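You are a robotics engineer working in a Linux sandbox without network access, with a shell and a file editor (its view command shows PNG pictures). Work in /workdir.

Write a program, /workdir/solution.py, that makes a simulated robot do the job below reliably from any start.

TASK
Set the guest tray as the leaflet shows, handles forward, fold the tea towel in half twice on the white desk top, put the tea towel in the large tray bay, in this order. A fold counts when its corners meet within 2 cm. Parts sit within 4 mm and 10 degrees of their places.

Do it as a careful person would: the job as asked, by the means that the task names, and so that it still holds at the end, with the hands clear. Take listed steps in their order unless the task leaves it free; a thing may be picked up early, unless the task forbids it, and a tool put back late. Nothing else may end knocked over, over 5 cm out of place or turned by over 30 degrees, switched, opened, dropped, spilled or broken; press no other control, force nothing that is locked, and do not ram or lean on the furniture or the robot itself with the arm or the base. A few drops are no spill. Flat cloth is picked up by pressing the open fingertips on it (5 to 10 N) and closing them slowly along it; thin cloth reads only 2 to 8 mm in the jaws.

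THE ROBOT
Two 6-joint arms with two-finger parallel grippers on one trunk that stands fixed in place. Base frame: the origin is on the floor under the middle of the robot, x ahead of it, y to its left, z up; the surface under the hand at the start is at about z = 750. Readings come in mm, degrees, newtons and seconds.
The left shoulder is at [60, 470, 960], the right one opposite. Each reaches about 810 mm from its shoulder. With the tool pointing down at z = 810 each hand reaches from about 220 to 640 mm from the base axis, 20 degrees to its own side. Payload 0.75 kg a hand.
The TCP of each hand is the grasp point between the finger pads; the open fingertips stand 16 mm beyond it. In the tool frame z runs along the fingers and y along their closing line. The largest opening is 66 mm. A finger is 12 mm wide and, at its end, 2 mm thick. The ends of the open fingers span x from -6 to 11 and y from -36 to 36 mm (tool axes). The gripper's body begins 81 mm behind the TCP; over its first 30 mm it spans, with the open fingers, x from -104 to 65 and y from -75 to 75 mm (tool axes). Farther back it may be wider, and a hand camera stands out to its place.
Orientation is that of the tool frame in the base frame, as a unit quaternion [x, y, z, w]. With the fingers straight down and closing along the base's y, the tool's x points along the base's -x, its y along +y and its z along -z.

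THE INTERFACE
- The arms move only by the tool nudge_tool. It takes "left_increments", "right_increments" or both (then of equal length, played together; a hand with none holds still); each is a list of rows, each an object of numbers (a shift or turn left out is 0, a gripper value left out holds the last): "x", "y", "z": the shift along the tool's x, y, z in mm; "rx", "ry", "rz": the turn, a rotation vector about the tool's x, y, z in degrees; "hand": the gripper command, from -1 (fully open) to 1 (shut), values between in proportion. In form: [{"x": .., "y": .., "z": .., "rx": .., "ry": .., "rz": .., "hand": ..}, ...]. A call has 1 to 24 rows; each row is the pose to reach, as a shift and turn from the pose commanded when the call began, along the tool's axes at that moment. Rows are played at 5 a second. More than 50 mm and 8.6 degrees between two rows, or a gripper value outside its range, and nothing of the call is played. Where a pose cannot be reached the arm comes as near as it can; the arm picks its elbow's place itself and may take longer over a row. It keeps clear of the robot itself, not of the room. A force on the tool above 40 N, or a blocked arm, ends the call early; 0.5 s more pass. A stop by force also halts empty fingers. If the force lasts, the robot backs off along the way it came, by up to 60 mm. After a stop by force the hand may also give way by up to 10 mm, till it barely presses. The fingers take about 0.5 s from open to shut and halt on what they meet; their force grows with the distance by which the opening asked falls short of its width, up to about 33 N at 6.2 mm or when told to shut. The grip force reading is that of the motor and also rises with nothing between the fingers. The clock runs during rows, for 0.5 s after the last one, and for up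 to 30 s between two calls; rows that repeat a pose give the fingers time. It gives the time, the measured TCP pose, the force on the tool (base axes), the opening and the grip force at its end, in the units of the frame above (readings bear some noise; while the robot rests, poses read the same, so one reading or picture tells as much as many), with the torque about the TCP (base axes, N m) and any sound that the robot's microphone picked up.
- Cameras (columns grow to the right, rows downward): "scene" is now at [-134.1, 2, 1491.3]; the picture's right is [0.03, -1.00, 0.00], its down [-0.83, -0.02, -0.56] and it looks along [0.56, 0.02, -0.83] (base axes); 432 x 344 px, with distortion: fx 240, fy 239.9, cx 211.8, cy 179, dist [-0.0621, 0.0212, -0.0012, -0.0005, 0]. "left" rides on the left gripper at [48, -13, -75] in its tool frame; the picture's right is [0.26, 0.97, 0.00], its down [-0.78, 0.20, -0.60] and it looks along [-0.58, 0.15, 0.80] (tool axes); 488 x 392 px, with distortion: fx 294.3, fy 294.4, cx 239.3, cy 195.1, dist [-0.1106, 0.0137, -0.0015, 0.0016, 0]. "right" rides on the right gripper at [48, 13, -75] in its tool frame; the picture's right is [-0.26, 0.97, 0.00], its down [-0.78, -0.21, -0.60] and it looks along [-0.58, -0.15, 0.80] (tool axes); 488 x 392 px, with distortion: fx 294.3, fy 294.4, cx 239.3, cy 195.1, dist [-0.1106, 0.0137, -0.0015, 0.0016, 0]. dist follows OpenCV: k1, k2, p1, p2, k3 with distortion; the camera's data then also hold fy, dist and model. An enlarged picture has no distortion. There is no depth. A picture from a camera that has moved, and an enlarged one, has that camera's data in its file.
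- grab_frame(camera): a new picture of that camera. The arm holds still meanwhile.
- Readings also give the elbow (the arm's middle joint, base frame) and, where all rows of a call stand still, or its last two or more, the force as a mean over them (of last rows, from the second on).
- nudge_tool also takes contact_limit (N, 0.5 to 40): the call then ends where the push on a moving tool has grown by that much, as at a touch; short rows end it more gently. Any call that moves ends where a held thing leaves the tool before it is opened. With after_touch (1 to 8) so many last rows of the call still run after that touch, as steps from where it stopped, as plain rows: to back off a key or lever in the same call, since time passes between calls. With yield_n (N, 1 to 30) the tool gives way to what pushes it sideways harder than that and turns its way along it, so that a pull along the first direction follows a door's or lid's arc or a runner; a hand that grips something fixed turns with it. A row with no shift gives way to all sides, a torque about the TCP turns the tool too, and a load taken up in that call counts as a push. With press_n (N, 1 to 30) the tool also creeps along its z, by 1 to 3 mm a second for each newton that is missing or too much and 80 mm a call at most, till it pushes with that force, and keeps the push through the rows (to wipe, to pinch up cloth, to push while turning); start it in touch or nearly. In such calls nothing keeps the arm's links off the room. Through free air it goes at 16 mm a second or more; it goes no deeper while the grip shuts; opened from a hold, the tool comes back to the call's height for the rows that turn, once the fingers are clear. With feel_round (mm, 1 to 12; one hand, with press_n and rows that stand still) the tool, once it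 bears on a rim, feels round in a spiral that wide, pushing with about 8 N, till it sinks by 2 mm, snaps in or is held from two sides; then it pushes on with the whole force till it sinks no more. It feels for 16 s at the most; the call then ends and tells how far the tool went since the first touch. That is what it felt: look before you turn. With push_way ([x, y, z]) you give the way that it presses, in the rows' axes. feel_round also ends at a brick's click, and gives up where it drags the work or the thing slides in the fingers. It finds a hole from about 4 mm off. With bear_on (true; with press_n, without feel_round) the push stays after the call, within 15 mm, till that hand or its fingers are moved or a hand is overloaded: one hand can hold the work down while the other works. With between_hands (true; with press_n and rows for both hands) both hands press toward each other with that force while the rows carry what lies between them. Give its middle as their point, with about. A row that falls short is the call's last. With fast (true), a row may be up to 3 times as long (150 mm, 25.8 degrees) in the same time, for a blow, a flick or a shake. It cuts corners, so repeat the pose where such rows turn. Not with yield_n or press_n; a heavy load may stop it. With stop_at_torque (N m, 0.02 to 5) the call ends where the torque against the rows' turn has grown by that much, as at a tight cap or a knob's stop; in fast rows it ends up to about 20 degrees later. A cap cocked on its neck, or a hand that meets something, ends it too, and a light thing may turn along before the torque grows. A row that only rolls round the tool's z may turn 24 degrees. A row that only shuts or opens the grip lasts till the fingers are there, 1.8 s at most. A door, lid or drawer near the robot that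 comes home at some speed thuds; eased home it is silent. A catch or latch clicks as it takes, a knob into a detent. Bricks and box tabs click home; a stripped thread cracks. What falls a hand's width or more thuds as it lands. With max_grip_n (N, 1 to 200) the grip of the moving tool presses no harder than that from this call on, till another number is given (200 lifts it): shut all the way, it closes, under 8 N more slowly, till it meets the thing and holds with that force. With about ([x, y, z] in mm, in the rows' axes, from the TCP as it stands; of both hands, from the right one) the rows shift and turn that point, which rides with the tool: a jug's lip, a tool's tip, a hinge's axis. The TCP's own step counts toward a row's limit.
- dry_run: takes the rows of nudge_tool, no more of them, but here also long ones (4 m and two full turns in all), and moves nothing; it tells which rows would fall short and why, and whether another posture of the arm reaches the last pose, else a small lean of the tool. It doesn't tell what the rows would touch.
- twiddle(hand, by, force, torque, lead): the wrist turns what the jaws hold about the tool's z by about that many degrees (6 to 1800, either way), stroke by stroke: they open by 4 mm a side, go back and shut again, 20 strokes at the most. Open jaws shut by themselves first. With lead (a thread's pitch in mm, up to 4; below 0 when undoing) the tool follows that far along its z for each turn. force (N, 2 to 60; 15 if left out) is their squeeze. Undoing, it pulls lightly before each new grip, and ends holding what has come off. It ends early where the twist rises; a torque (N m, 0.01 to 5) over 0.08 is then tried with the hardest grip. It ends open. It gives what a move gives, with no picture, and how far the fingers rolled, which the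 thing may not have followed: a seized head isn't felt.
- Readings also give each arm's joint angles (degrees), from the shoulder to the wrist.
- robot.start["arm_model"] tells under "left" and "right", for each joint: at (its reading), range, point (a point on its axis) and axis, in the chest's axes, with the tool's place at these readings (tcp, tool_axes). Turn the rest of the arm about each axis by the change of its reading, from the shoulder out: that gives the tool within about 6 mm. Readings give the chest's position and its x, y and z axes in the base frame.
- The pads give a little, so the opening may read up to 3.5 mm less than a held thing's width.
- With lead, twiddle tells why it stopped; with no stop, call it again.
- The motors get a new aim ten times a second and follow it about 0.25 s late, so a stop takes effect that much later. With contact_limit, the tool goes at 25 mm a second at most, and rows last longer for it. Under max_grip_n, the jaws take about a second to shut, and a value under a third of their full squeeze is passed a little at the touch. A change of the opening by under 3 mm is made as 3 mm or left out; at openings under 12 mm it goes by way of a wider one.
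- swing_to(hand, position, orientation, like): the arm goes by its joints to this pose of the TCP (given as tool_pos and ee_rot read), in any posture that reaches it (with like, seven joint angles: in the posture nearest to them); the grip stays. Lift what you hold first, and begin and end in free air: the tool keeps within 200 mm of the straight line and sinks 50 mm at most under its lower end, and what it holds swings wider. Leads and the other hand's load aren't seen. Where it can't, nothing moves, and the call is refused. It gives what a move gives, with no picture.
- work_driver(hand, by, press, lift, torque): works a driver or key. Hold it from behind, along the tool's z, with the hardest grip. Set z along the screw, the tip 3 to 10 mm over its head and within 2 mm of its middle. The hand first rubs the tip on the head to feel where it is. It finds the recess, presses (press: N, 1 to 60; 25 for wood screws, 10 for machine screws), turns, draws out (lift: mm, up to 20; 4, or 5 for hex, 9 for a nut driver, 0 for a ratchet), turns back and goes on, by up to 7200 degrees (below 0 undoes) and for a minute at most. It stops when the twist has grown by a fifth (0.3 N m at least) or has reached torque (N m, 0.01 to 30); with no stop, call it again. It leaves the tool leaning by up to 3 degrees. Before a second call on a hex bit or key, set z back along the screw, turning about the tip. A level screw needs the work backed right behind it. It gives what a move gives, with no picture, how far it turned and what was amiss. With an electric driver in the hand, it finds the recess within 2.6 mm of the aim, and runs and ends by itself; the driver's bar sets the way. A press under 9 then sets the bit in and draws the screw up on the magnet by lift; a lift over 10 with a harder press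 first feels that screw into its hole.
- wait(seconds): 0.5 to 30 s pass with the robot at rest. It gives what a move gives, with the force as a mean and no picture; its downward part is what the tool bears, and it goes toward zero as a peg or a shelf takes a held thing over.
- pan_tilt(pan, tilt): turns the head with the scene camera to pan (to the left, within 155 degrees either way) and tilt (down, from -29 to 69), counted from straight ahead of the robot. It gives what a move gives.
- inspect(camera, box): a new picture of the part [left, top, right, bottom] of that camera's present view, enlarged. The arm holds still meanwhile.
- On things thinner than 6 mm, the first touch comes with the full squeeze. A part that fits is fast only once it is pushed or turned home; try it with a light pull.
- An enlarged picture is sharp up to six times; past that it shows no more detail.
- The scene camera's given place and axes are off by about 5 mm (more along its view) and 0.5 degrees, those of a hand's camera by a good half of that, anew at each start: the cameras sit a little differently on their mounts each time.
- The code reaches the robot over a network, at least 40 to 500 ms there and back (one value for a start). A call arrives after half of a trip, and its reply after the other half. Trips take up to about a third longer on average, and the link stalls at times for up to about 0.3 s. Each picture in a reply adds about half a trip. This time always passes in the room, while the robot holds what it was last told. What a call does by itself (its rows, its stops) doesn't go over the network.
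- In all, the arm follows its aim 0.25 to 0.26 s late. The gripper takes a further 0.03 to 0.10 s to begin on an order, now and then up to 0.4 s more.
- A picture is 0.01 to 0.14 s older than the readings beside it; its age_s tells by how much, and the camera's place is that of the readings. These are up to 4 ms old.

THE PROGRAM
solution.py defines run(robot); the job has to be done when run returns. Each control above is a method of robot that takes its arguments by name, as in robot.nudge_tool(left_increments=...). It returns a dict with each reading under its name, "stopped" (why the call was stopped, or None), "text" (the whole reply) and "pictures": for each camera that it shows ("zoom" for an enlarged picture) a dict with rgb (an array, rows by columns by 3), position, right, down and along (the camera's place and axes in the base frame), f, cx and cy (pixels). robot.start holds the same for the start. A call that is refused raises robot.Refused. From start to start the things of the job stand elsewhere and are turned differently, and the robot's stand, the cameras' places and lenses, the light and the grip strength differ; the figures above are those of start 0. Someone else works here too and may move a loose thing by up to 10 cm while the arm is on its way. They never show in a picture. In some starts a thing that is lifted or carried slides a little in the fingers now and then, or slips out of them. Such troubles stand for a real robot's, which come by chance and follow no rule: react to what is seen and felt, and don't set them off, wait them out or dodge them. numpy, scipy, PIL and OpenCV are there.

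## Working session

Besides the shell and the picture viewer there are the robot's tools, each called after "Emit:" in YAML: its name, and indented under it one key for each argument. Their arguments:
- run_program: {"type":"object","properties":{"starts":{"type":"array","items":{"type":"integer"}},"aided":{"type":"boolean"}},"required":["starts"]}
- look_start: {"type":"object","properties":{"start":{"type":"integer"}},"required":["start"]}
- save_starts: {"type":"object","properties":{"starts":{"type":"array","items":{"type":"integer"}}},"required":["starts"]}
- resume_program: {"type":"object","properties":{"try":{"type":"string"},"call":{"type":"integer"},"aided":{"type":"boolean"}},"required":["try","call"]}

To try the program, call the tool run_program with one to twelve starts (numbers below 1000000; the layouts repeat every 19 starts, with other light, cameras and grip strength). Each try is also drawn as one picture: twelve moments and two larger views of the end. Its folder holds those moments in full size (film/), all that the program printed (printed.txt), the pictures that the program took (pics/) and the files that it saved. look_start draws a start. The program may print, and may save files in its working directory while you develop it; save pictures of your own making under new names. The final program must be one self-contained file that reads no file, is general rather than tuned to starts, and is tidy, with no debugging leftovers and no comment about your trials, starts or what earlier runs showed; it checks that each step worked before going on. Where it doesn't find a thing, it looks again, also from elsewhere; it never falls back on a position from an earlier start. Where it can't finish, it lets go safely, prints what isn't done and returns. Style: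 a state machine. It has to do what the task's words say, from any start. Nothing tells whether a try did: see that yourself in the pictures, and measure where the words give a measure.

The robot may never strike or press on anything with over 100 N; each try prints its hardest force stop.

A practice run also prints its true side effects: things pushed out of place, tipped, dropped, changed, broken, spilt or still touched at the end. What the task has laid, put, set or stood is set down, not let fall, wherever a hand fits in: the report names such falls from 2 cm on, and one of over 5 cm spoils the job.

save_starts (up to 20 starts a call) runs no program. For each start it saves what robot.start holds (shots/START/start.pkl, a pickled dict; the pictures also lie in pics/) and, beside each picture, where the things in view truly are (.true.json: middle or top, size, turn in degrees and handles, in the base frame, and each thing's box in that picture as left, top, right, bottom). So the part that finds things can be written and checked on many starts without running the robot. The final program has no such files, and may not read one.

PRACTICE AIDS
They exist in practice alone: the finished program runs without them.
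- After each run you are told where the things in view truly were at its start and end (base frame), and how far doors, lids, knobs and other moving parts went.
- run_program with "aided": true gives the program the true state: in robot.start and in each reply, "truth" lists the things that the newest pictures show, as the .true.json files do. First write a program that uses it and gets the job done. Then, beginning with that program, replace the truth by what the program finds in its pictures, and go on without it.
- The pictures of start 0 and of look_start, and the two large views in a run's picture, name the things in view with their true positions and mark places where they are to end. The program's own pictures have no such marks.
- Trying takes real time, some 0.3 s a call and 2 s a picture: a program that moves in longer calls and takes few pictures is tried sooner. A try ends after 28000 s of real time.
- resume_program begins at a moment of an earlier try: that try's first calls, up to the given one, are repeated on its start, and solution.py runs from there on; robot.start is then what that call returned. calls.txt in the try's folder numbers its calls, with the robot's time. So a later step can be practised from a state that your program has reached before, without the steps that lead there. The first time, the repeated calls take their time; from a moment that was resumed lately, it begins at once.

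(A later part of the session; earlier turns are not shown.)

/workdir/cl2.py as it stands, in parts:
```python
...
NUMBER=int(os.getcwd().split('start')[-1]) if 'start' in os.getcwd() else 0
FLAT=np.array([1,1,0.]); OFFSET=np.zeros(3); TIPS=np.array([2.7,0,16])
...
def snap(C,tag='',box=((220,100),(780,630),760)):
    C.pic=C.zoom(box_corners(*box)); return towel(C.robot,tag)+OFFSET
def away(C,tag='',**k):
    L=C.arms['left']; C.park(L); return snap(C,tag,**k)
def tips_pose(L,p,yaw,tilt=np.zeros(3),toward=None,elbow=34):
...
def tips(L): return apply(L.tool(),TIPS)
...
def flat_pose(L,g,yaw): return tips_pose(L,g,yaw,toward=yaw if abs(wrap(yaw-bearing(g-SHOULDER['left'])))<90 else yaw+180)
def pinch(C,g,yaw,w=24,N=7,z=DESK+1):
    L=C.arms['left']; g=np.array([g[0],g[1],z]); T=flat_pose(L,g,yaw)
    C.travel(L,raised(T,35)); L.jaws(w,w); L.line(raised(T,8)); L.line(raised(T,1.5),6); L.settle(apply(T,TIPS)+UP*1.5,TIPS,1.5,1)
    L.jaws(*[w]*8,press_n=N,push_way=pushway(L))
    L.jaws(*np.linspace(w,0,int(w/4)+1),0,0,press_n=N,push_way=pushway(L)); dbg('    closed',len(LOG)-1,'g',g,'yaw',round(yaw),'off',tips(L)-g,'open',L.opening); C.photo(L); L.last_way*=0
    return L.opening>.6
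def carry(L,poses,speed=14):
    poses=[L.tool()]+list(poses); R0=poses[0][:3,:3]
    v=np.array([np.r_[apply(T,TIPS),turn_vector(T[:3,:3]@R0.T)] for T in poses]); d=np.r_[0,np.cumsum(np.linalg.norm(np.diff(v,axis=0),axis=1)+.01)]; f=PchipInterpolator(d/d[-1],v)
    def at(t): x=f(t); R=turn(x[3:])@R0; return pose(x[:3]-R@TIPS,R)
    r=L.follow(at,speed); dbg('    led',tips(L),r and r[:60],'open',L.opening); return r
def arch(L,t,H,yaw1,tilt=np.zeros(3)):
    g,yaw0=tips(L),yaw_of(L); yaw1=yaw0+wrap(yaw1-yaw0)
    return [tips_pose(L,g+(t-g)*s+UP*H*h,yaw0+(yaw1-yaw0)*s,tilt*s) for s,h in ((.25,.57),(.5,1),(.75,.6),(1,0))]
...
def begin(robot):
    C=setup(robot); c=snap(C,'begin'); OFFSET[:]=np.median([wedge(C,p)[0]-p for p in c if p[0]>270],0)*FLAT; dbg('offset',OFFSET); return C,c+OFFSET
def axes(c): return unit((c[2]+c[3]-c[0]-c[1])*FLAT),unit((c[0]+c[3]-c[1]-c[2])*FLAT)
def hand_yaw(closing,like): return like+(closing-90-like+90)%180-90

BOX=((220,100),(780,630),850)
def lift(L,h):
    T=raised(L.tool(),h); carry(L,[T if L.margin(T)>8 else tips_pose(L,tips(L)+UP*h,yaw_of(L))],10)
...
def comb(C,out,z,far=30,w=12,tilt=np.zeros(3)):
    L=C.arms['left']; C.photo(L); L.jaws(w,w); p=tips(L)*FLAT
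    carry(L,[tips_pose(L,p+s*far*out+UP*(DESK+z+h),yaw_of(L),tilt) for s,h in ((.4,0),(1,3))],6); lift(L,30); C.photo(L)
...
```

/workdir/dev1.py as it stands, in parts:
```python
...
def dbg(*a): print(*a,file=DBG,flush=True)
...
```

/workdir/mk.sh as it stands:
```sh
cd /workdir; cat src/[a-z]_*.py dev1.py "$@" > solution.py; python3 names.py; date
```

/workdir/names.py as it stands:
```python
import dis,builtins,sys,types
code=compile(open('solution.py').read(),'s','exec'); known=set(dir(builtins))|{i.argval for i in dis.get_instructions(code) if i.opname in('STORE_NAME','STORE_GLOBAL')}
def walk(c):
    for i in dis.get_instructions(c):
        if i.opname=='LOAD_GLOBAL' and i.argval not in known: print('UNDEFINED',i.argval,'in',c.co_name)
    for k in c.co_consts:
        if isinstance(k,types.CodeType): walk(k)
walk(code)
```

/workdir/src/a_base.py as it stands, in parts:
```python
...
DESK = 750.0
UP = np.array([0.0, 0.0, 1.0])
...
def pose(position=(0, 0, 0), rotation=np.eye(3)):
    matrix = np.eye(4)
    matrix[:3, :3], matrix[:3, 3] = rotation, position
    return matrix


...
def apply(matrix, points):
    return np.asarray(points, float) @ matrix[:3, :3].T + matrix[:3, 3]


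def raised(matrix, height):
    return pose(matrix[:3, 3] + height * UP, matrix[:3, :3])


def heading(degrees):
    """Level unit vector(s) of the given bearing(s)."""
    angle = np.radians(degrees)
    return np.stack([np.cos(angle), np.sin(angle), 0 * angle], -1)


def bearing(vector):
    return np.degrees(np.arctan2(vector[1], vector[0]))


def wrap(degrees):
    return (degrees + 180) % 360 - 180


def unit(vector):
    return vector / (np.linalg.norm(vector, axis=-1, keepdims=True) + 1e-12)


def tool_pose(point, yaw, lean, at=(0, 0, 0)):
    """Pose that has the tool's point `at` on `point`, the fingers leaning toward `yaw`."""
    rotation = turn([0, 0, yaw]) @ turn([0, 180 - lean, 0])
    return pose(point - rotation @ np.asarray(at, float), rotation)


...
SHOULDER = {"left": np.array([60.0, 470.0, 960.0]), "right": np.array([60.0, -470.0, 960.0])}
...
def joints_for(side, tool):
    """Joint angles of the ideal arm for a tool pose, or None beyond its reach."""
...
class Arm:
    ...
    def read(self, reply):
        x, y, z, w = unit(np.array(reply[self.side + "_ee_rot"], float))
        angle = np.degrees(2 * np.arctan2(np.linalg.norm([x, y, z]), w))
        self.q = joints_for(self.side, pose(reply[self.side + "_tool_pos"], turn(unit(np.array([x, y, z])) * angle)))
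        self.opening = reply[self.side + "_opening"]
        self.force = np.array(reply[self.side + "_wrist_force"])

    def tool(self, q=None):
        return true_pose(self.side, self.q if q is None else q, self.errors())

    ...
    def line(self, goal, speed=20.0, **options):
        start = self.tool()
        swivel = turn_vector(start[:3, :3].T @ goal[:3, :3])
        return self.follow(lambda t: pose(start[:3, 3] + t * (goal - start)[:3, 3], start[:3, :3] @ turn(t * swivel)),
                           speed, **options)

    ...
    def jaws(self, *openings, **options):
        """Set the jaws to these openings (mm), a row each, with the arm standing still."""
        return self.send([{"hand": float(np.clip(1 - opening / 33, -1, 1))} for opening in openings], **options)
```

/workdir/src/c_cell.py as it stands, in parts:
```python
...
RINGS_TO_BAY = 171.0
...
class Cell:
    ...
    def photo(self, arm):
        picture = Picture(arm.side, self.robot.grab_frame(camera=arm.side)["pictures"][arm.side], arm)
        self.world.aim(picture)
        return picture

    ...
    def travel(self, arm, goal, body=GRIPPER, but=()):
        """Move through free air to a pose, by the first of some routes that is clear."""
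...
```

View /workdir/v/a.png

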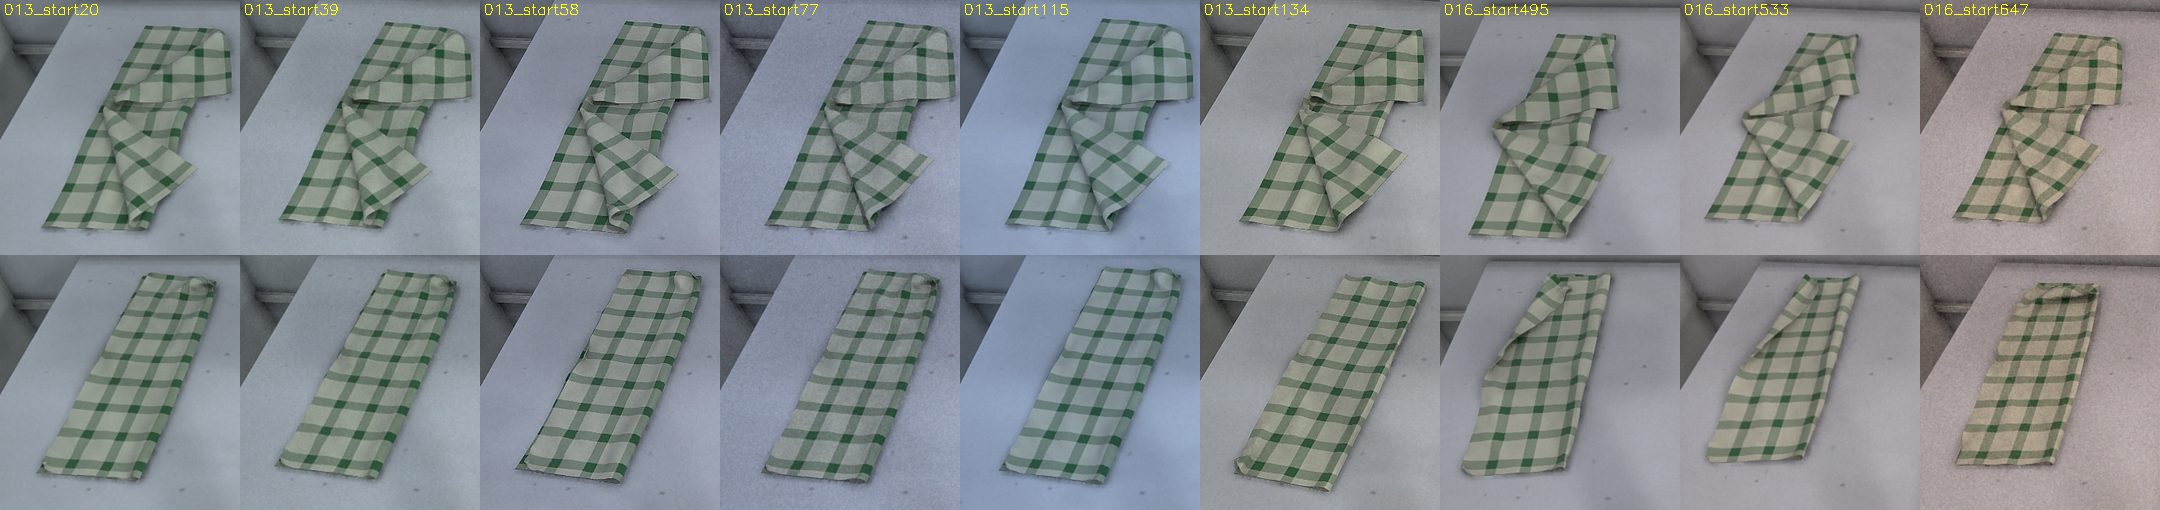

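```bash
cd /workdir; cat > an10.py <<'E'
import json,glob,numpy as np
exec(open('src/a_base.py').read())
np.set_printoptions(linewidth=200,suppress=True,precision=0)
def need(p,yaw):
    for l in range(0,70):
        q=joints_for('left',tool_pose(np.r_[p[:2],751],yaw,l,(2.7,0,16)))
        if q is not None and q[2]>32 and q[1]<66: return l
    return 99
for n in range(19):
    T=json.load(open(glob.glob(f'shots/{n}/pics/*scene.true.json')[0])); T=T if isinstance(T,list) else T['things']; D={t['name']:t for t in T}
    c=np.array(D['tea towel']['own_corners'],float); g=lambda t:np.array(t.get('centre',t.get('middle',t.get('top'))),float)
    tr=g(D['guest tray']); de=g(D['white desk top']); lf=g(D['tray leaflet']) if 'tray leaflet' in D else np.zeros(3); u=bearing(c[3]-c[0]+c[2]-c[1])
    print(n,c[:,:2].astype(int).tolist(),'u%d'%u,'trayL %d'%(tr[1]+145),'leafL %d'%(lf[1]+210),'leafx %d'%lf[0],'deskL %d'%(de[1]+580),'lean2',need(c[2],u),need(c[2],bearing(c[2]-SHOULDER['left'])),'lean3',need(c[3],u))
E
python3 an10.py
```

```text
0 [[232, 465], [337, 190], [725, 341], [615, 617]] u21 trayL 177 leafL 150 leafx 699 deskL 615 lean2 34 26 lean3 0
1 [[315, 513], [301, 219], [718, 202], [727, 500]] u-2 trayL 181 leafL 151 leafx 702 deskL 615 lean2 45 39 lean3 23
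2 [[313, 558], [311, 263], [728, 264], [725, 561]] u0 trayL 171 leafL 210 leafx 0 deskL 615 lean2 37 34 lean3 24
3 [[327, 587], [270, 297], [680, 222], [732, 515]] u-10 trayL 161 leafL 173 leafx 704 deskL 614 lean2 23 23 lean3 26
4 [[328, 583], [271, 293], [681, 217], [733, 509]] u-10 trayL 163 leafL 152 leafx 703 deskL 615 lean2 24 24 lean3 26
5 [[265, 469], [300, 178], [714, 232], [672, 526]] u7 trayL 175 leafL 210 leafx 0 deskL 614 lean2 41 33 lean3 7
6 [[303, 545], [260, 253], [673, 196], [712, 491]] u-7 trayL 115 leafL 118 leafx 648 deskL 564 lean2 25 24 lean3 18
7 [[340, 605], [253, 323], [653, 204], [735, 490]] u-16 trayL 194 leafL 210 leafx 0 deskL 614 lean2 18 17 lean3 27
8 [[247, 527], [268, 233], [684, 267], [657, 563]] u4 trayL 127 leafL 109 leafx 651 deskL 564 lean2 21 19 lean3 4
9 [[221, 493], [256, 200], [670, 253], [629, 548]] u7 trayL 114 leafL 105 leafx 659 deskL 564 lean2 19 17 lean3 0
10 [[303, 492], [320, 198], [736, 225], [714, 522]] u3 trayL 171 leafL 136 leafx 704 deskL 614 lean2 99 43 lean3 19
11 [[300, 528], [340, 236], [753, 298], [706, 591]] u8 trayL 177 leafL 176 leafx 702 deskL 615 lean2 52 41 lean3 20
12 [[290, 517], [364, 232], [767, 341], [686, 628]] u15 trayL 169 leafL 136 leafx 705 deskL 614 lean2 99 43 lean3 16
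13 [[302, 592], [281, 298], [697, 271], [713, 568]] u-3 trayL 172 leafL 210 leafx 0 deskL 614 lean2 24 23 lean3 21
14 [[312, 589], [250, 301], [659, 218], [716, 510]] u-11 trayL 189 leafL 168 leafx 704 deskL 615 lean2 18 17 lean3 20
15 [[322, 473], [360, 180], [773, 237], [729, 531]] u7 trayL 163 leafL 210 leafx 0 deskL 614 lean2 99 99 lean3 24
16 [[224, 506], [286, 218], [692, 310], [625, 599]] u12 trayL 183 leafL 168 leafx 693 deskL 615 lean2 21 18 lean3 0
17 [[296, 602], [284, 307], [701, 294], [708, 591]] u-1 trayL 182 leafL 158 leafx 696 deskL 615 lean2 23 22 lean3 21
18 [[294, 572], [245, 281], [657, 217], [701, 511]] u-8 trayL 178 leafL 155 leafx 691 deskL 614 lean2 17 17 lean3 15
```

```bash
cd /workdir; cat > e11.py <<'E'
STARTS=[203+19*k for k in range(24)]
def lean_of(T): return np.degrees(np.arccos(-T[2,2]))
def best_pinch(L,p,b,hl,w,allow=(0,20,-20,45,-45)):
    opts=[]
    for d in allow:
        way=b+d; yaw=hand_yaw(way,bearing(p-SHOULDER['left'])*.7); g=p+(hl-w/2)*heading(way)+10*d/45*heading(way-90)
        try: opts.append((max(lean_of(flat_pose(L,g*FLAT+UP*DESK,yaw)),15)+.3*abs(d),d,g,yaw))
        except Trouble: pass
    return min(opts,key=lambda o:o[0])[1:]
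def corner(C,c,i,j,bj,H,z=20,hl=24,short=8,allow=(0,20,-20,45,-45),tag='FLAP',relook=False):
    L=C.arms['left']; w=hl+2
    for attempt in range(3):
        p,b=wedge(C,c[i]); dbg('   wedge',p-c[i],b,C.score); d,g,yaw0=best_pinch(L,p,b,hl,w,allow)
        C.travel(L,raised(flat_pose(L,g*FLAT+UP*DESK+22*heading(yaw0+180),yaw0),55)); L.jaws(40,40); C.pic=C.photo(L); p2,b2=wedge(C,p,12); dbg('   hand',p2-c[i],b2,C.score,'d',d)
        if C.score>.7: p,b=p2,b2
        d,g,yaw0=best_pinch(L,p,b,hl,w,(d,)); out=heading(bj+180-d); yaw1=yaw0+wrap(bearing(out)-b-d)
        if pinch(C,g,yaw0,w):
            aim=lambda c:c[j]*FLAT-short*out-10*d/45*np.cross(out,UP)+UP*(DESK+z)
            c=snap(C); path=arch(L,aim(c),H,yaw1)
            if relook:
                if not carry(L,path[:3]):
                    c=snap(C,'3/4')
                    if not carry(L,[tips_pose(L,aim(c),yaw1)]): break
            elif not carry(L,path): break
        L.jaws(w,w); lift(L,30); c=away(C,'MISS'); hl+=2; w+=2
    snap(C); comb(C,out,11); return away(C,tag)
def edge_fold(C,c,dist,H,beyond=-20,z=8,now=None):
    L=C.arms['left']; u=unit((c[3]-c[0])*FLAT); v=np.cross(UP,u); e=unit((c[1]-c[2])*FLAT); n=np.cross(e,UP); n=n*np.sign(n@v)
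    if now:  n=np.cross(UP,-e)
    pinch(C,c[2]+dist*e+8*n,hand_yaw(bearing(n),0),24); c=snap(C)
    carry(L,arch(L,c[3]*FLAT-dist*u+beyond*v+UP*(DESK+z),H,bearing(u))); comb(C,v,11); return away(C,'MID')
def middle(C,g,yaw,w2,length,shallow,high=240,tag='SECOND',endy=180):
    L=C.arms['left']; g=g*FLAT
    pinch(C,g,yaw,w2,z=DESK+3); snap(C); carry(L,[tips_pose(L,g+UP*(DESK+110),yaw)],10); snap(C,'lift',BOX); carry(L,[tips_pose(L,g+UP*(DESK+high),yaw)],10); snap(C,'hang',BOX)
    tray=C.tray() if C.leaflet is not None else pose((530,30,755)); way=-tray[:3,1]; end=apply(tray,(-RINGS_TO_BAY+10+(60 if tag!='SECOND' else 0),endy,0))*FLAT; yaw=bearing(way)+90; length=length-w2/2
    P=lambda s,h,l:tips_pose(L,end-s*way+UP*(DESK+9+h),yaw,-way*35*l)
    carry(L,[P(length+shallow,max(length+25,high-20),.3)],10); snap(C,'turned',BOX)
    carry(L,[P(length+shallow*.4-5,length+2,.3),P(length-45,length-42,.5)],10); snap(C,'touched',BOX); carry(L,[P(length/2,length/2-8,.8),P(35,22,1),P(0,0,1)],10); snap(C,'laid',BOX); C.photo(L)
    grip=tips(L); L.jaws(10,20,20); L.line(L.tool()@pose((0,0,-45)),8); C.photo(L); return away(C,tag),grip,way,yaw,tray
def main(robot):
    k=STARTS.index(NUMBER); C,c=begin(robot); L=C.arms['left']
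    V=[('A',110,110,0,40),('A',110,140,0,20),('A',140,110,0,0),('A',140,140,0,40),('A',170,140,0,20),('A',140,110,1,40),('A',140,170,0,20),('A',80,140,0,40),('A',170,110,1,20),('B',110,140,0,40),('B',140,140,0,20),('B',170,110,0,40),
       ('E',70,140,110,40),('E',70,120,130,20),('E',130,140,110,40),('E',130,120,140,20),('E',40,140,130,40),('E',210,140,150,20),('E',210,120,170,40),('N',210,140,135,20),('F',0,50,0,40),('F',1,50,0,40),('F',0,30,0,40),('E',100,160,130,0)][k]
    dbg('VARIANT',*V); U=lambda c:bearing(c[3]-c[0]); u,v=axes(c)
    if V[0]=='A':
        c=corner(C,c,2,3,U(c)-135,V[1],allow=(-45,),tag='MID',relook=True)
        if V[3]: c=edge_fold(C,c,210,90,-15,14,True)
        c=corner(C,c,1,0,U(c)-45,V[2])
    if V[0]=='B':
        c=corner(C,c,0,1,bearing(c[2]-c[1])+45,V[1],allow=(-45,),tag='MID',relook=True); c=corner(C,c,3,2,bearing(c[2]-c[1])+135,V[2])
    if V[0] in 'EN':
        c=edge_fold(C,c,V[1],V[2])
        for i in ((2,1) if V[0]=='E' else (1,2)):
            if i==1: c=corner(C,c,1,0,U(c)-45,130 if V[1]<200 else 110)
            elif np.linalg.norm(c[2]-c[3])>35: c=corner(C,c,2,3,U(c)-135,V[3]*min(1,.25+V[1]/210))
    if V[0]=='F':
        middle(C,c.mean(0),bearing(u)-90*(1-V[1]),V[2],(216,154)[V[1]],V[4],270,'FLAT'); return
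    u=unit((c[3]-c[0]+c[2]-c[1])*FLAT); v=np.cross(UP,u); g=c.mean(0)+(74 if V[0]=='B' else -74)*v+3*u
    middle(C,g,bearing(u)-90,44,216,V[4])
if os.environ.get('MOCK'):
    STATE=[np.array([[302,592,752],[281,298,751],[697,271,754],[713,568,752.]])]; N=[0]
    def towel(robot,tag=''):
        c=STATE[0]; B=STARTS.index(NUMBER) in (9,10,11)
        if tag=='MID':
            if B: c[0]=c[1]; c[3]=(600,560,751)
            elif STARTS.index(NUMBER)<9: c[2]=c[3]; c[1]=(395,308,751)
            else: c[1],c[2]=(420,390,751),(560,390,751)
        if tag=='FLAP':
            if B: c[3]=c[2]
            else: i=2 if c[2,1]<400 and STARTS.index(NUMBER)!=19 else 1; c[i]=c[3 if i==2 else 0]
        return c.copy()
    def wedge(C,p,r=0): C.score=1; return p,(132 if p[0]>680 else -95 if p[1]>540 and p[0]>480 else -48 if p[1]>540 else 56 if p[0]>480 else 90)
E
sh mk.sh cl2.py e11.py; python3 mock.py $(seq 203 19 640) 2>&1 | grep -v ^real; echo $(seq 203 19 640)
```

```text
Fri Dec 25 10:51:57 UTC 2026
203 ok 46 113
222 ok 46 114
241 ok 46 114
260 ok 46 115
279 ok 47 115
298 ok 58 139
317 ok 46 115
336 ok 46 113
355 ok 59 140
374 ok 47 114
393 ok 47 114
412 ok 48 116
431 ok 58 139
450 ok 58 138
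469 ok 58 138
488 ok 59 139
507 ok 58 139
526 ok 58 138
545 ok 58 138
564 ok 59 140
583 ok 17 53
602 ok 17 50
621 ok 17 52
640 ok 58 139
203 222 241 260 279 298 317 336 355 374 393 412 431 450 469 488 507 526 545 564 583 602 621 640
```

```bash
cd /workdir; sed -i 's/-short\*out-10\*d\/45\*np.cross(out,UP)/-short*out+10*d\/45*np.cross(out,UP)/' e11.py; sh mk.sh cl2.py e11.py; python3 mock.py 203 374 431 | grep -v ^real
```

```text
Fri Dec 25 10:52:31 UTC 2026
203 ok 46 113
374 ok 47 114
431 ok 58 139
```

Emit:
run_program:
  starts: [203,222,241,260,279,298,317,336,355,374,393,412]
  aided: true

```text
start 203: the program ran to its end; ended at 187 s after 88 calls; force stops 0; side effects: none; picture: runs/017_start203/film.png
truly, at the start (base frame, mm): guest tray middle [413.0, 27.0, 760.0], turned -92.0 degrees; red cup holder middle [458.0, -195.0, 776.0], turned 180.0 degrees; small white cup middle [294.0, -300.0, 786.0], turned -90.0 degrees; yellow cup holder middle [294.0, -195.0, 776.0], turned 180.0 degrees; small white cup middle [324.0, -408.0, 780.0], turned -148.0 degrees; green cup holder middle [540.0, -195.0, 776.0], turned 180.0 degrees; small white cup middle [458.0, -300.0, 786.0], turned -90.0 degrees; blue cup holder middle [376.0, -195.0, 776.0], turned 180.0 degrees; small white cup middle [636.0, -386.0, 780.0], turned -70.0 degrees; tea towel middle [498.0, 432.0, 751.0], its own corners [[302.0, 592.0, 752.0], [281.0, 298.0, 751.0], [697.0, 271.0, 754.0], [713.0, 568.0, 752.0]], 99% lying open; white desk top top [507.0, 34.0, 750.0], turned -90.0 degrees; large tray bay top [359.0, 29.0, 755.0], turned -92.0 degrees; cup board middle [414.0, -250.0, 753.0], turned -90.0 degrees; tray leaflet middle [699.0, -60.0,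 883.0], turned -90.0 degrees
truly, at the end (base frame, mm): guest tray middle [413.0, 27.0, 760.0], turned -92.0 degrees; red cup holder middle [458.0, -195.0, 776.0], turned 180.0 degrees; small white cup middle [294.0, -300.0, 786.0], turned -90.0 degrees; yellow cup holder middle [294.0, -195.0, 776.0], turned 180.0 degrees; small white cup middle [324.0, -408.0, 780.0], turned -148.0 degrees; green cup holder middle [540.0, -195.0, 776.0], turned 180.0 degrees; small white cup middle [458.0, -300.0, 786.0], turned -90.0 degrees; blue cup holder middle [376.0, -195.0, 776.0], turned 180.0 degrees; small white cup middle [636.0, -386.0, 780.0], turned -70.0 degrees; tea towel middle [403.0, 334.0, 760.0], its own corners [[367.0, 388.0, 751.0], [379.0, 374.0, 754.0], [335.0, 389.0, 780.0], [492.0, 460.0, 752.0]], 29% lying open; white desk top top [507.0, 34.0, 750.0], turned -90.0 degrees; large tray bay top [359.0, 29.0, 755.0], turned -92.0 degrees; cup board middle [414.0, -250.0, 753.0], turned -90.0 degrees
real 820 cpu 6

start 222: the program ran to its end; ended at 161 s after 89 calls; force stops 0; side effects: none; picture: runs/017_start222/film.png
truly, at the start (base frame, mm): guest tray middle [413.0, 27.0, 760.0], turned -92.0 degrees; red cup holder middle [458.0, -195.0, 776.0], turned -180.0 degrees; small white cup middle [294.0, -300.0, 786.0], turned -90.0 degrees; yellow cup holder middle [294.0, -195.0, 776.0], turned -180.0 degrees; small white cup middle [324.0, -408.0, 780.0], turned -148.0 degrees; green cup holder middle [540.0, -195.0, 776.0], turned -180.0 degrees; small white cup middle [458.0, -300.0, 786.0], turned -90.0 degrees; blue cup holder middle [376.0, -195.0, 776.0], turned -180.0 degrees; small white cup middle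 [636.0, -386.0, 780.0], turned -70.0 degrees; tea towel middle [498.0, 432.0, 751.0], its own corners [[302.0, 592.0, 752.0], [281.0, 298.0, 751.0], [697.0, 272.0, 754.0], [713.0, 568.0, 752.0]], 99% lying open; white desk top top [507.0, 35.0, 750.0], turned -90.0 degrees; large tray bay top [359.0, 30.0, 755.0], turned -92.0 degrees; cup board middle [414.0, -250.0, 753.0], turned -90.0 degrees
truly, at the end (base frame, mm): guest tray middle [413.0, 27.0, 760.0], turned -92.0 degrees; red cup holder middle [458.0, -195.0, 776.0], turned -180.0 degrees; small white cup middle [294.0, -300.0, 786.0], turned -90.0 degrees; yellow cup holder middle [294.0, -195.0, 776.0], turned -180.0 degrees; small white cup middle [324.0, -408.0, 780.0], turned -148.0 degrees; green cup holder middle [540.0, -195.0, 776.0], turned -180.0 degrees; small white cup middle [458.0, -300.0, 786.0], turned -90.0 degrees; blue cup holder middle [376.0, -195.0, 776.0], turned -180.0 degrees; small white cup middle [636.0, -386.0, 780.0], turned -70.0 degrees; tea towel middle [380.0, 295.0, 762.0], its own corners [[366.0, 364.0, 752.0], [335.0, 356.0, 757.0], [351.0, 364.0, 767.0], [316.0, 416.0, 751.0]], 24% lying open; white desk top top [507.0, 35.0, 750.0], turned -90.0 degrees; large tray bay top [359.0, 29.0, 755.0], turned -92.0 degrees; cup board middle [414.0, -250.0, 753.0], turned -90.0 degrees
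real 821 cpu 6

start 241: the program ran to its end; ended at 168 s after 89 calls; force stops 0; side effects: none; picture: runs/017_start241/film.png
truly, at the start (base frame, mm): guest tray middle [413.0, 27.0, 760.0], turned -92.0 degrees; red cup holder middle [458.0, -195.0, 776.0], turned -180.0 degrees; small white cup middle [294.0, -300.0, 786.0], turned -90.0 degrees; yellow cup holder middle [294.0, -195.0, 776.0], turned -180.0 degrees; small white cup middle [324.0, -408.0, 780.0], turned -148.0 degrees; green cup holder middle [540.0, -195.0, 776.0], turned -180.0 degrees; small white cup middle [458.0, -300.0, 786.0], turned -90.0 degrees; blue cup holder middle [376.0, -195.0, 776.0], turned -180.0 degrees; small white cup middle [636.0, -386.0, 780.0], turned -70.0 degrees; tea towel middle [498.0, 432.0, 751.0], its own corners [[302.0, 592.0, 752.0], [281.0, 298.0, 751.0], [697.0, 272.0, 754.0], [713.0, 568.0, 752.0]], 99% lying open; white desk top top [507.0, 35.0, 750.0], turned -90.0 degrees; large tray bay top [359.0, 30.0, 755.0], turned -92.0 degrees; cup board middle [414.0, -250.0, 753.0], turned -90.0 degrees; tray leaflet middle [699.0, -60.0, 883.0], turned -90.0 degrees
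truly, at the end (base frame, mm): guest tray middle [413.0, 27.0, 760.0], turned -92.0 degrees; red cup holder middle [458.0, -195.0, 776.0], turned -180.0 degrees; small white cup middle [294.0, -300.0, 786.0], turned -90.0 degrees; yellow cup holder middle [294.0, -195.0, 776.0], turned -180.0 degrees; small white cup middle [324.0, -408.0, 780.0], turned -148.0 degrees; green cup holder middle [540.0, -195.0, 776.0], turned -180.0 degrees; small white cup middle [458.0, -300.0, 786.0], turned -90.0 degrees; blue cup holder middle [376.0, -195.0, 776.0], turned -180.0 degrees; small white cup middle [636.0, -386.0, 780.0], turned -70.0 degrees; tea towel middle [391.0, 293.0, 760.0], its own corners [[327.0, 330.0, 751.0], [357.0, 365.0, 751.0], [328.0, 377.0, 777.0], [319.0, 376.0, 751.0]], 24% lying open; white desk top top [507.0, 35.0, 750.0], turned -90.0 degrees; large tray bay top [359.0, 29.0, 755.0], turned -92.0 degrees; cup board middle [414.0, -250.0, 753.0], turned -90.0 degrees
real 830 cpu 6

start 260: the program ran to its end; ended at 160 s after 88 calls; force stops 0; side effects: none; picture: runs/017_start260/film.png
truly, at the start (base frame, mm): guest tray middle [413.0, 27.0, 760.0], turned -92.0 degrees; red cup holder middle [458.0, -195.0, 776.0], turned -180.0 degrees; small white cup middle [294.0, -300.0, 786.0], turned -90.0 degrees; yellow cup holder middle [294.0, -195.0, 776.0], turned -180.0 degrees; small white cup middle [324.0, -408.0, 780.0], turned -148.0 degrees; green cup holder middle [540.0, -195.0, 776.0], turned -180.0 degrees; small white cup middle [458.0, -300.0, 786.0], turned -90.0 degrees; blue cup holder middle [376.0, -195.0, 776.0], turned -180.0 degrees; small white cup middle [636.0, -386.0, 780.0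], turned -70.0 degrees; tea towel middle [498.0, 432.0, 751.0], its own corners [[302.0, 592.0, 752.0], [281.0, 298.0, 751.0], [697.0, 272.0, 754.0], [713.0, 568.0, 752.0]], 99% lying open; white desk top top [507.0, 35.0, 750.0], turned -90.0 degrees; large tray bay top [359.0, 30.0, 755.0], turned -92.0 degrees; cup board middle [414.0, -250.0, 753.0], turned -90.0 degrees; tray leaflet middle [699.0, -60.0, 883.0], turned -90.0 degrees
truly, at the end (base frame, mm): guest tray middle [413.0, 27.0, 760.0], turned -92.0 degrees; red cup holder middle [458.0, -195.0, 776.0], turned -180.0 degrees; small white cup middle [294.0, -300.0, 786.0], turned -90.0 degrees; yellow cup holder middle [294.0, -195.0, 776.0], turned -180.0 degrees; small white cup middle [324.0, -408.0, 780.0], turned -148.0 degrees; green cup holder middle [540.0, -195.0, 776.0], turned -180.0 degrees; small white cup middle [458.0, -300.0, 786.0], turned -90.0 degrees; blue cup holder middle [376.0, -195.0, 776.0], turned -180.0 degrees; small white cup middle [636.0, -386.0, 780.0], turned -70.0 degrees; tea towel middle [382.0, 298.0, 759.0], its own corners [[302.0, 356.0, 751.0], [356.0, 378.0, 751.0], [302.0, 355.0, 766.0], [312.0, 400.0, 751.0]], 27% lying open; white desk top top [507.0, 35.0, 750.0], turned -90.0 degrees; large tray bay top [359.0, 29.0, 755.0], turned -92.0 degrees; cup board middle [414.0, -250.0, 753.0], turned -90.0 degrees
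real 857 cpu 5

start 279: the program ran to its end; ended at 157 s after 90 calls; force stops 0; side effects: none; picture: runs/017_start279/film.png
truly, at the start (base frame, mm): guest tray middle [413.0, 27.0, 760.0], turned -92.0 degrees; red cup holder middle [458.0, -195.0, 776.0], turned 180.0 degrees; small white cup middle [294.0, -300.0, 786.0], turned -90.0 degrees; yellow cup holder middle [294.0, -195.0, 776.0], turned 180.0 degrees; small white cup middle [324.0, -408.0, 780.0], turned -148.0 degrees; green cup holder middle [540.0, -195.0, 776.0], turned 180.0 degrees; small white cup middle [458.0, -300.0, 786.0], turned -90.0 degrees; blue cup holder middle [376.0, -195.0, 776.0], turned 180.0 degrees; small white cup middle [636.0, -386.0, 780.0], turned -70.0 degrees; tea towel middle [498.0, 432.0, 751.0], its own corners [[302.0, 592.0, 752.0], [281.0, 298.0, 751.0], [697.0, 271.0, 754.0], [713.0, 568.0, 752.0]], 99% lying open; white desk top top [507.0, 34.0, 750.0], turned -90.0 degrees; large tray bay top [359.0, 29.0, 755.0], turned -92.0 degrees; cup board middle [414.0, -250.0, 753.0], turned -90.0 degrees; tray leaflet middle [699.0, -60.0, 883.0], turned -90.0 degrees
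truly, at the end (base frame, mm): guest tray middle [413.0, 27.0, 760.0], turned -92.0 degrees; red cup holder middle [458.0, -195.0, 776.0], turned 180.0 degrees; small white cup middle [294.0, -300.0, 786.0], turned -90.0 degrees; yellow cup holder middle [294.0, -195.0, 776.0], turned 180.0 degrees; small white cup middle [324.0, -408.0, 780.0], turned -148.0 degrees; green cup holder middle [540.0, -195.0, 776.0], turned 180.0 degrees; small white cup middle [458.0, -300.0, 786.0], turned -90.0 degrees; blue cup holder middle [376.0, -195.0, 776.0], turned 180.0 degrees; small white cup middle [636.0, -386.0, 780.0], turned -70.0 degrees; tea towel middle [518.0, 505.0, 759.0], its own corners [[315.0, 556.0, 752.0], [354.0, 529.0, 753.0], [677.0, 560.0, 765.0], [708.0, 575.0, 752.0]], 42% lying open; white desk top top [507.0, 34.0, 750.0], turned -90.0 degrees; large tray bay top [359.0, 29.0, 755.0], turned -92.0 degrees; cup board middle [414.0, -250.0, 753.0], turned -90.0 degrees
real 762 cpu 6

start 298: the program ran to its end; ended at 213 s after 104 calls; force stops 1, the hardest at 40 N; side effects: none; picture: runs/017_start298/film.png
truly, at the start (base frame, mm): guest tray middle [413.0, 27.0, 760.0], turned -92.0 degrees; red cup holder middle [458.0, -195.0, 776.0], turned 180.0 degrees; small white cup middle [294.0, -300.0, 786.0], turned -90.0 degrees; yellow cup holder middle [294.0, -195.0, 776.0], turned 180.0 degrees; small white cup middle [324.0, -408.0, 780.0], turned -148.0 degrees; green cup holder middle [540.0, -195.0, 776.0], turned 180.0 degrees; small white cup middle [458.0, -300.0, 786.0], turned -90.0 degrees; blue cup holder middle [376.0, -195.0, 776.0], turned 180.0 degrees; small white cup middle [636.0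, -386.0, 780.0], turned -70.0 degrees; tea towel middle [498.0, 432.0, 751.0], its own corners [[302.0, 592.0, 752.0], [281.0, 298.0, 751.0], [697.0, 271.0, 754.0], [713.0, 568.0, 752.0]], 99% lying open; white desk top top [507.0, 34.0, 750.0], turned -90.0 degrees; large tray bay top [359.0, 29.0, 755.0], turned -92.0 degrees; cup board middle [414.0, -250.0, 753.0], turned -90.0 degrees; tray leaflet middle [699.0, -60.0, 883.0], turned -90.0 degrees
truly, at the end (base frame, mm): guest tray middle [413.0, 27.0, 760.0], turned -92.0 degrees; red cup holder middle [458.0, -195.0, 776.0], turned 180.0 degrees; small white cup middle [294.0, -300.0, 786.0], turned -90.0 degrees; yellow cup holder middle [294.0, -195.0, 776.0], turned 180.0 degrees; small white cup middle [324.0, -408.0, 780.0], turned -148.0 degrees; green cup holder middle [540.0, -195.0, 776.0], turned 180.0 degrees; small white cup middle [458.0, -300.0, 786.0], turned -90.0 degrees; blue cup holder middle [376.0, -195.0, 776.0], turned 180.0 degrees; small white cup middle [636.0, -386.0, 780.0], turned -70.0 degrees; tea towel middle [511.0, 577.0, 758.0], its own corners [[311.0, 590.0, 752.0], [320.0, 558.0, 758.0], [675.0, 619.0, 759.0], [713.0, 650.0, 748.0]], 38% lying open; white desk top top [507.0, 34.0, 750.0], turned -90.0 degrees; large tray bay top [359.0, 29.0, 755.0], turned -92.0 degrees; cup board middle [414.0, -250.0, 753.0], turned -90.0 degrees
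real 829 cpu 6

start 317: the program ran to its end; ended at 162 s after 89 calls; force stops 0; side effects: none; picture: runs/017_start317/film.png
truly, at the start (base frame, mm): guest tray middle [413.0, 27.0, 760.0], turned -92.0 degrees; red cup holder middle [458.0, -195.0, 776.0], turned -180.0 degrees; small white cup middle [294.0, -300.0, 786.0], turned -90.0 degrees; yellow cup holder middle [294.0, -195.0, 776.0], turned -180.0 degrees; small white cup middle [324.0, -408.0, 780.0], turned -148.0 degrees; green cup holder middle [540.0, -195.0, 776.0], turned -180.0 degrees; small white cup middle [458.0, -300.0, 786.0], turned -90.0 degrees; blue cup holder middle [376.0, -195.0, 776.0], turned -180.0 degrees; small white cup middle [636.0, -386.0, 780.0], turned -70.0 degrees; tea towel middle [498.0, 432.0, 751.0], its own corners [[302.0, 592.0, 752.0], [281.0, 298.0, 751.0], [697.0, 272.0, 754.0], [713.0, 568.0, 752.0]], 99% lying open; white desk top top [507.0, 35.0, 750.0], turned -90.0 degrees; large tray bay top [359.0, 30.0, 755.0], turned -92.0 degrees; cup board middle [414.0, -250.0, 753.0], turned -90.0 degrees
truly, at the end (base frame, mm): guest tray middle [413.0, 27.0, 760.0], turned -92.0 degrees; red cup holder middle [458.0, -195.0, 776.0], turned -180.0 degrees; small white cup middle [294.0, -300.0, 786.0], turned -90.0 degrees; yellow cup holder middle [294.0, -195.0, 776.0], turned -180.0 degrees; small white cup middle [324.0, -408.0, 780.0], turned -148.0 degrees; green cup holder middle [540.0, -195.0, 776.0], turned -180.0 degrees; small white cup middle [458.0, -300.0, 786.0], turned -90.0 degrees; blue cup holder middle [376.0, -195.0, 776.0], turned -180.0 degrees; small white cup middle [636.0, -386.0, 780.0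], turned -70.0 degrees; tea towel middle [388.0, 294.0, 759.0], its own corners [[305.0, 373.0, 751.0], [379.0, 379.0, 751.0], [310.0, 358.0, 766.0], [318.0, 402.0, 767.0]], 26% lying open; white desk top top [507.0, 35.0, 750.0], turned -90.0 degrees; large tray bay top [359.0, 30.0, 755.0], turned -92.0 degrees; cup board middle [414.0, -250.0, 753.0], turned -90.0 degrees
real 882 cpu 5

start 336: the program ran to its end; ended at 175 s after 89 calls; force stops 0; side effects: none; picture: runs/017_start336/film.png
truly, at the start (base frame, mm): guest tray middle [413.0, 27.0, 760.0], turned -92.0 degrees; red cup holder middle [458.0, -195.0, 776.0], turned 180.0 degrees; small white cup middle [294.0, -300.0, 786.0], turned -90.0 degrees; yellow cup holder middle [294.0, -195.0, 776.0], turned 180.0 degrees; small white cup middle [324.0, -408.0, 780.0], turned -148.0 degrees; green cup holder middle [540.0, -195.0, 776.0], turned 180.0 degrees; small white cup middle [458.0, -300.0, 786.0], turned -90.0 degrees; blue cup holder middle [376.0, -195.0, 776.0], turned 180.0 degrees; small white cup middle [636.0, -386.0, 780.0], turned -70.0 degrees; tea towel middle [498.0, 432.0, 751.0], its own corners [[302.0, 592.0, 752.0], [281.0, 298.0, 751.0], [697.0, 271.0, 754.0], [713.0, 568.0, 752.0]], 99% lying open; white desk top top [507.0, 34.0, 750.0], turned -90.0 degrees; large tray bay top [359.0, 29.0, 755.0], turned -92.0 degrees; cup board middle [414.0, -250.0, 753.0], turned -90.0 degrees; tray leaflet middle [699.0, -60.0, 883.0], turned -90.0 degrees
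truly, at the end (base frame, mm): guest tray middle [413.0, 27.0, 760.0], turned -92.0 degrees; red cup holder middle [458.0, -195.0, 776.0], turned 180.0 degrees; small white cup middle [294.0, -300.0, 786.0], turned -90.0 degrees; yellow cup holder middle [294.0, -195.0, 776.0], turned 180.0 degrees; small white cup middle [324.0, -408.0, 780.0], turned -148.0 degrees; green cup holder middle [540.0, -195.0, 776.0], turned 180.0 degrees; small white cup middle [458.0, -300.0, 786.0], turned -90.0 degrees; blue cup holder middle [376.0, -195.0, 776.0], turned 180.0 degrees; small white cup middle [636.0, -386.0, 780.0], turned -70.0 degrees; tea towel middle [387.0, 297.0, 761.0], its own corners [[293.0, 366.0, 752.0], [367.0, 375.0, 754.0], [310.0, 345.0, 763.0], [302.0, 362.0, 753.0]], 25% lying open; white desk top top [507.0, 34.0, 750.0], turned -90.0 degrees; large tray bay top [359.0, 29.0, 755.0], turned -92.0 degrees; cup board middle [414.0, -250.0, 753.0], turned -90.0 degrees
real 841 cpu 6

start 355: the program ran to its end; ended at 209 s after 106 calls; force stops 0; side effects: none; picture: runs/017_start355/film.png
truly, at the start (base frame, mm): guest tray middle [413.0, 27.0, 760.0], turned -92.0 degrees; red cup holder middle [458.0, -195.0, 776.0], turned 180.0 degrees; small white cup middle [294.0, -300.0, 786.0], turned -90.0 degrees; yellow cup holder middle [294.0, -195.0, 776.0], turned 180.0 degrees; small white cup middle [324.0, -408.0, 780.0], turned -148.0 degrees; green cup holder middle [540.0, -195.0, 776.0], turned 180.0 degrees; small white cup middle [458.0, -300.0, 786.0], turned -90.0 degrees; blue cup holder middle [376.0, -195.0, 776.0], turned 180.0 degrees; small white cup middle [636.0, -386.0, 780.0], turned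 -70.0 degrees; tea towel middle [498.0, 432.0, 751.0], its own corners [[302.0, 592.0, 752.0], [281.0, 298.0, 751.0], [697.0, 271.0, 754.0], [713.0, 568.0, 752.0]], 99% lying open; white desk top top [507.0, 34.0, 750.0], turned -90.0 degrees; large tray bay top [359.0, 29.0, 755.0], turned -92.0 degrees; cup board middle [414.0, -250.0, 753.0], turned -90.0 degrees
truly, at the end (base frame, mm): guest tray middle [413.0, 27.0, 760.0], turned -92.0 degrees; red cup holder middle [458.0, -195.0, 776.0], turned 180.0 degrees; small white cup middle [294.0, -300.0, 786.0], turned -90.0 degrees; yellow cup holder middle [294.0, -195.0, 776.0], turned 180.0 degrees; small white cup middle [324.0, -408.0, 780.0], turned -148.0 degrees; green cup holder middle [540.0, -195.0, 776.0], turned 180.0 degrees; small white cup middle [458.0, -300.0, 786.0], turned -90.0 degrees; blue cup holder middle [376.0, -195.0, 776.0], turned 180.0 degrees; small white cup middle [636.0, -386.0, 780.0], turned -70.0 degrees; tea towel middle [382.0, 284.0, 759.0], its own corners [[324.0, 387.0, 753.0], [333.0, 363.0, 751.0], [318.0, 383.0, 770.0], [334.0, 389.0, 754.0]], 24% lying open; white desk top top [507.0, 34.0, 750.0], turned -90.0 degrees; large tray bay top [359.0, 29.0, 755.0], turned -92.0 degrees; cup board middle [414.0, -250.0, 753.0], turned -90.0 degrees
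real 981 cpu 6

start 374: the program ran to its end; ended at 184 s after 90 calls; force stops 0; side effects: none; picture: runs/017_start374/film.png
truly, at the start (base frame, mm): guest tray middle [413.0, 27.0, 760.0], turned -92.0 degrees; red cup holder middle [458.0, -195.0, 776.0], turned -180.0 degrees; small white cup middle [294.0, -300.0, 786.0], turned -90.0 degrees; yellow cup holder middle [294.0, -195.0, 776.0], turned -180.0 degrees; small white cup middle [324.0, -408.0, 780.0], turned -148.0 degrees; green cup holder middle [540.0, -195.0, 776.0], turned -180.0 degrees; small white cup middle [458.0, -300.0, 786.0], turned -90.0 degrees; blue cup holder middle [376.0, -195.0, 776.0], turned -180.0 degrees; small white cup middle [636.0, -386.0, 780.0], turned -70.0 degrees; tea towel middle [498.0, 432.0, 751.0], its own corners [[302.0, 592.0, 752.0], [281.0, 298.0, 751.0], [697.0, 272.0, 754.0], [713.0, 568.0, 752.0]], 99% lying open; white desk top top [507.0, 35.0, 750.0], turned -90.0 degrees; large tray bay top [359.0, 30.0, 755.0], turned -92.0 degrees; cup board middle [414.0, -250.0, 753.0], turned -90.0 degrees; tray leaflet middle [699.0, -60.0, 883.0], turned -90.0 degrees
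truly, at the end (base frame, mm): guest tray middle [413.0, 27.0, 760.0], turned -92.0 degrees; red cup holder middle [458.0, -195.0, 776.0], turned -180.0 degrees; small white cup middle [294.0, -300.0, 786.0], turned -90.0 degrees; yellow cup holder middle [294.0, -195.0, 776.0], turned -180.0 degrees; small white cup middle [324.0, -408.0, 780.0], turned -148.0 degrees; green cup holder middle [540.0, -195.0, 776.0], turned -180.0 degrees; small white cup middle [458.0, -300.0, 786.0], turned -90.0 degrees; blue cup holder middle [376.0, -195.0, 776.0], turned -180.0 degrees; small white cup middle [636.0, -386.0, 780.0], turned -70.0 degrees; tea towel middle [368.0, 296.0, 757.0], its own corners [[414.0, 329.0, 755.0], [411.0, 415.0, 754.0], [451.0, 402.0, 754.0], [396.0, 402.0, 762.0]], 27% lying open; white desk top top [507.0, 35.0, 750.0], turned -90.0 degrees; large tray bay top [359.0, 29.0, 755.0], turned -92.0 degrees; cup board middle [414.0, -250.0, 753.0], turned -90.0 degrees
real 923 cpu 6

start 393: the program ran to its end; ended at 181 s after 89 calls; force stops 0; side effects: none; picture: runs/017_start393/film.png
truly, at the start (base frame, mm): guest tray middle [413.0, 27.0, 760.0], turned -92.0 degrees; red cup holder middle [458.0, -195.0, 776.0], turned 180.0 degrees; small white cup middle [294.0, -300.0, 786.0], turned -90.0 degrees; yellow cup holder middle [294.0, -195.0, 776.0], turned 180.0 degrees; small white cup middle [324.0, -408.0, 780.0], turned -148.0 degrees; green cup holder middle [540.0, -195.0, 776.0], turned 180.0 degrees; small white cup middle [458.0, -300.0, 786.0], turned -90.0 degrees; blue cup holder middle [376.0, -195.0, 776.0], turned 180.0 degrees; small white cup middle [636.0, -386.0, 780.0],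 turned -70.0 degrees; tea towel middle [498.0, 432.0, 751.0], its own corners [[302.0, 592.0, 752.0], [281.0, 298.0, 751.0], [697.0, 271.0, 754.0], [713.0, 568.0, 752.0]], 99% lying open; white desk top top [507.0, 34.0, 750.0], turned -90.0 degrees; large tray bay top [359.0, 29.0, 755.0], turned -92.0 degrees; cup board middle [414.0, -250.0, 753.0], turned -90.0 degrees; tray leaflet middle [699.0, -60.0, 883.0], turned -90.0 degrees
truly, at the end (base frame, mm): guest tray middle [413.0, 27.0, 760.0], turned -92.0 degrees; red cup holder middle [458.0, -195.0, 776.0], turned 180.0 degrees; small white cup middle [294.0, -300.0, 786.0], turned -90.0 degrees; yellow cup holder middle [294.0, -195.0, 776.0], turned 180.0 degrees; small white cup middle [324.0, -408.0, 780.0], turned -148.0 degrees; green cup holder middle [540.0, -195.0, 776.0], turned 180.0 degrees; small white cup middle [458.0, -300.0, 786.0], turned -90.0 degrees; blue cup holder middle [376.0, -195.0, 776.0], turned 180.0 degrees; small white cup middle [636.0, -386.0, 780.0], turned -70.0 degrees; tea towel middle [381.0, 295.0, 759.0], its own corners [[439.0, 357.0, 751.0], [453.0, 401.0, 752.0], [456.0, 384.0, 755.0], [467.0, 368.0, 751.0]], 25% lying open; white desk top top [507.0, 34.0, 750.0], turned -90.0 degrees; large tray bay top [359.0, 29.0, 755.0], turned -92.0 degrees; cup board middle [414.0, -250.0, 753.0], turned -90.0 degrees
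real 920 cpu 6

start 412: the program ran to its end; ended at 183 s after 89 calls; force stops 0; side effects: none; picture: runs/017_start412/film.png
truly, at the start (base frame, mm): guest tray middle [413.0, 27.0, 760.0], turned -92.0 degrees; red cup holder middle [458.0, -195.0, 776.0], turned 180.0 degrees; small white cup middle [294.0, -300.0, 786.0], turned -90.0 degrees; yellow cup holder middle [294.0, -195.0, 776.0], turned 180.0 degrees; small white cup middle [324.0, -408.0, 780.0], turned -148.0 degrees; green cup holder middle [540.0, -195.0, 776.0], turned 180.0 degrees; small white cup middle [458.0, -300.0, 786.0], turned -90.0 degrees; blue cup holder middle [376.0, -195.0, 776.0], turned 180.0 degrees; small white cup middle [636.0, -386.0, 780.0], turned -70.0 degrees; tea towel middle [498.0, 432.0, 751.0], its own corners [[302.0, 592.0, 752.0], [281.0, 298.0, 751.0], [697.0, 271.0, 754.0], [713.0, 568.0, 752.0]], 99% lying open; white desk top top [507.0, 34.0, 750.0], turned -90.0 degrees; large tray bay top [359.0, 29.0, 755.0], turned -92.0 degrees; cup board middle [414.0, -250.0, 753.0], turned -90.0 degrees; tray leaflet middle [699.0, -60.0, 883.0], turned -90.0 degrees
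truly, at the end (base frame, mm): guest tray middle [413.0, 27.0, 760.0], turned -92.0 degrees; red cup holder middle [458.0, -195.0, 776.0], turned 180.0 degrees; small white cup middle [294.0, -300.0, 786.0], turned -90.0 degrees; yellow cup holder middle [294.0, -195.0, 776.0], turned 180.0 degrees; small white cup middle [324.0, -408.0, 780.0], turned -148.0 degrees; green cup holder middle [540.0, -195.0, 776.0], turned 180.0 degrees; small white cup middle [458.0, -300.0, 786.0], turned -90.0 degrees; blue cup holder middle [376.0, -195.0, 776.0], turned 180.0 degrees; small white cup middle [636.0, -386.0, 780.0], turned -70.0 degrees; tea towel middle [379.0, 291.0, 758.0], its own corners [[447.0, 368.0, 751.0], [419.0, 410.0, 753.0], [468.0, 398.0, 754.0], [407.0, 393.0, 766.0]], 28% lying open; white desk top top [507.0, 34.0, 750.0], turned -90.0 degrees; large tray bay top [359.0, 29.0, 755.0], turned -92.0 degrees; cup board middle [414.0, -250.0, 753.0], turned -90.0 degrees
real 873 cpu 6
```

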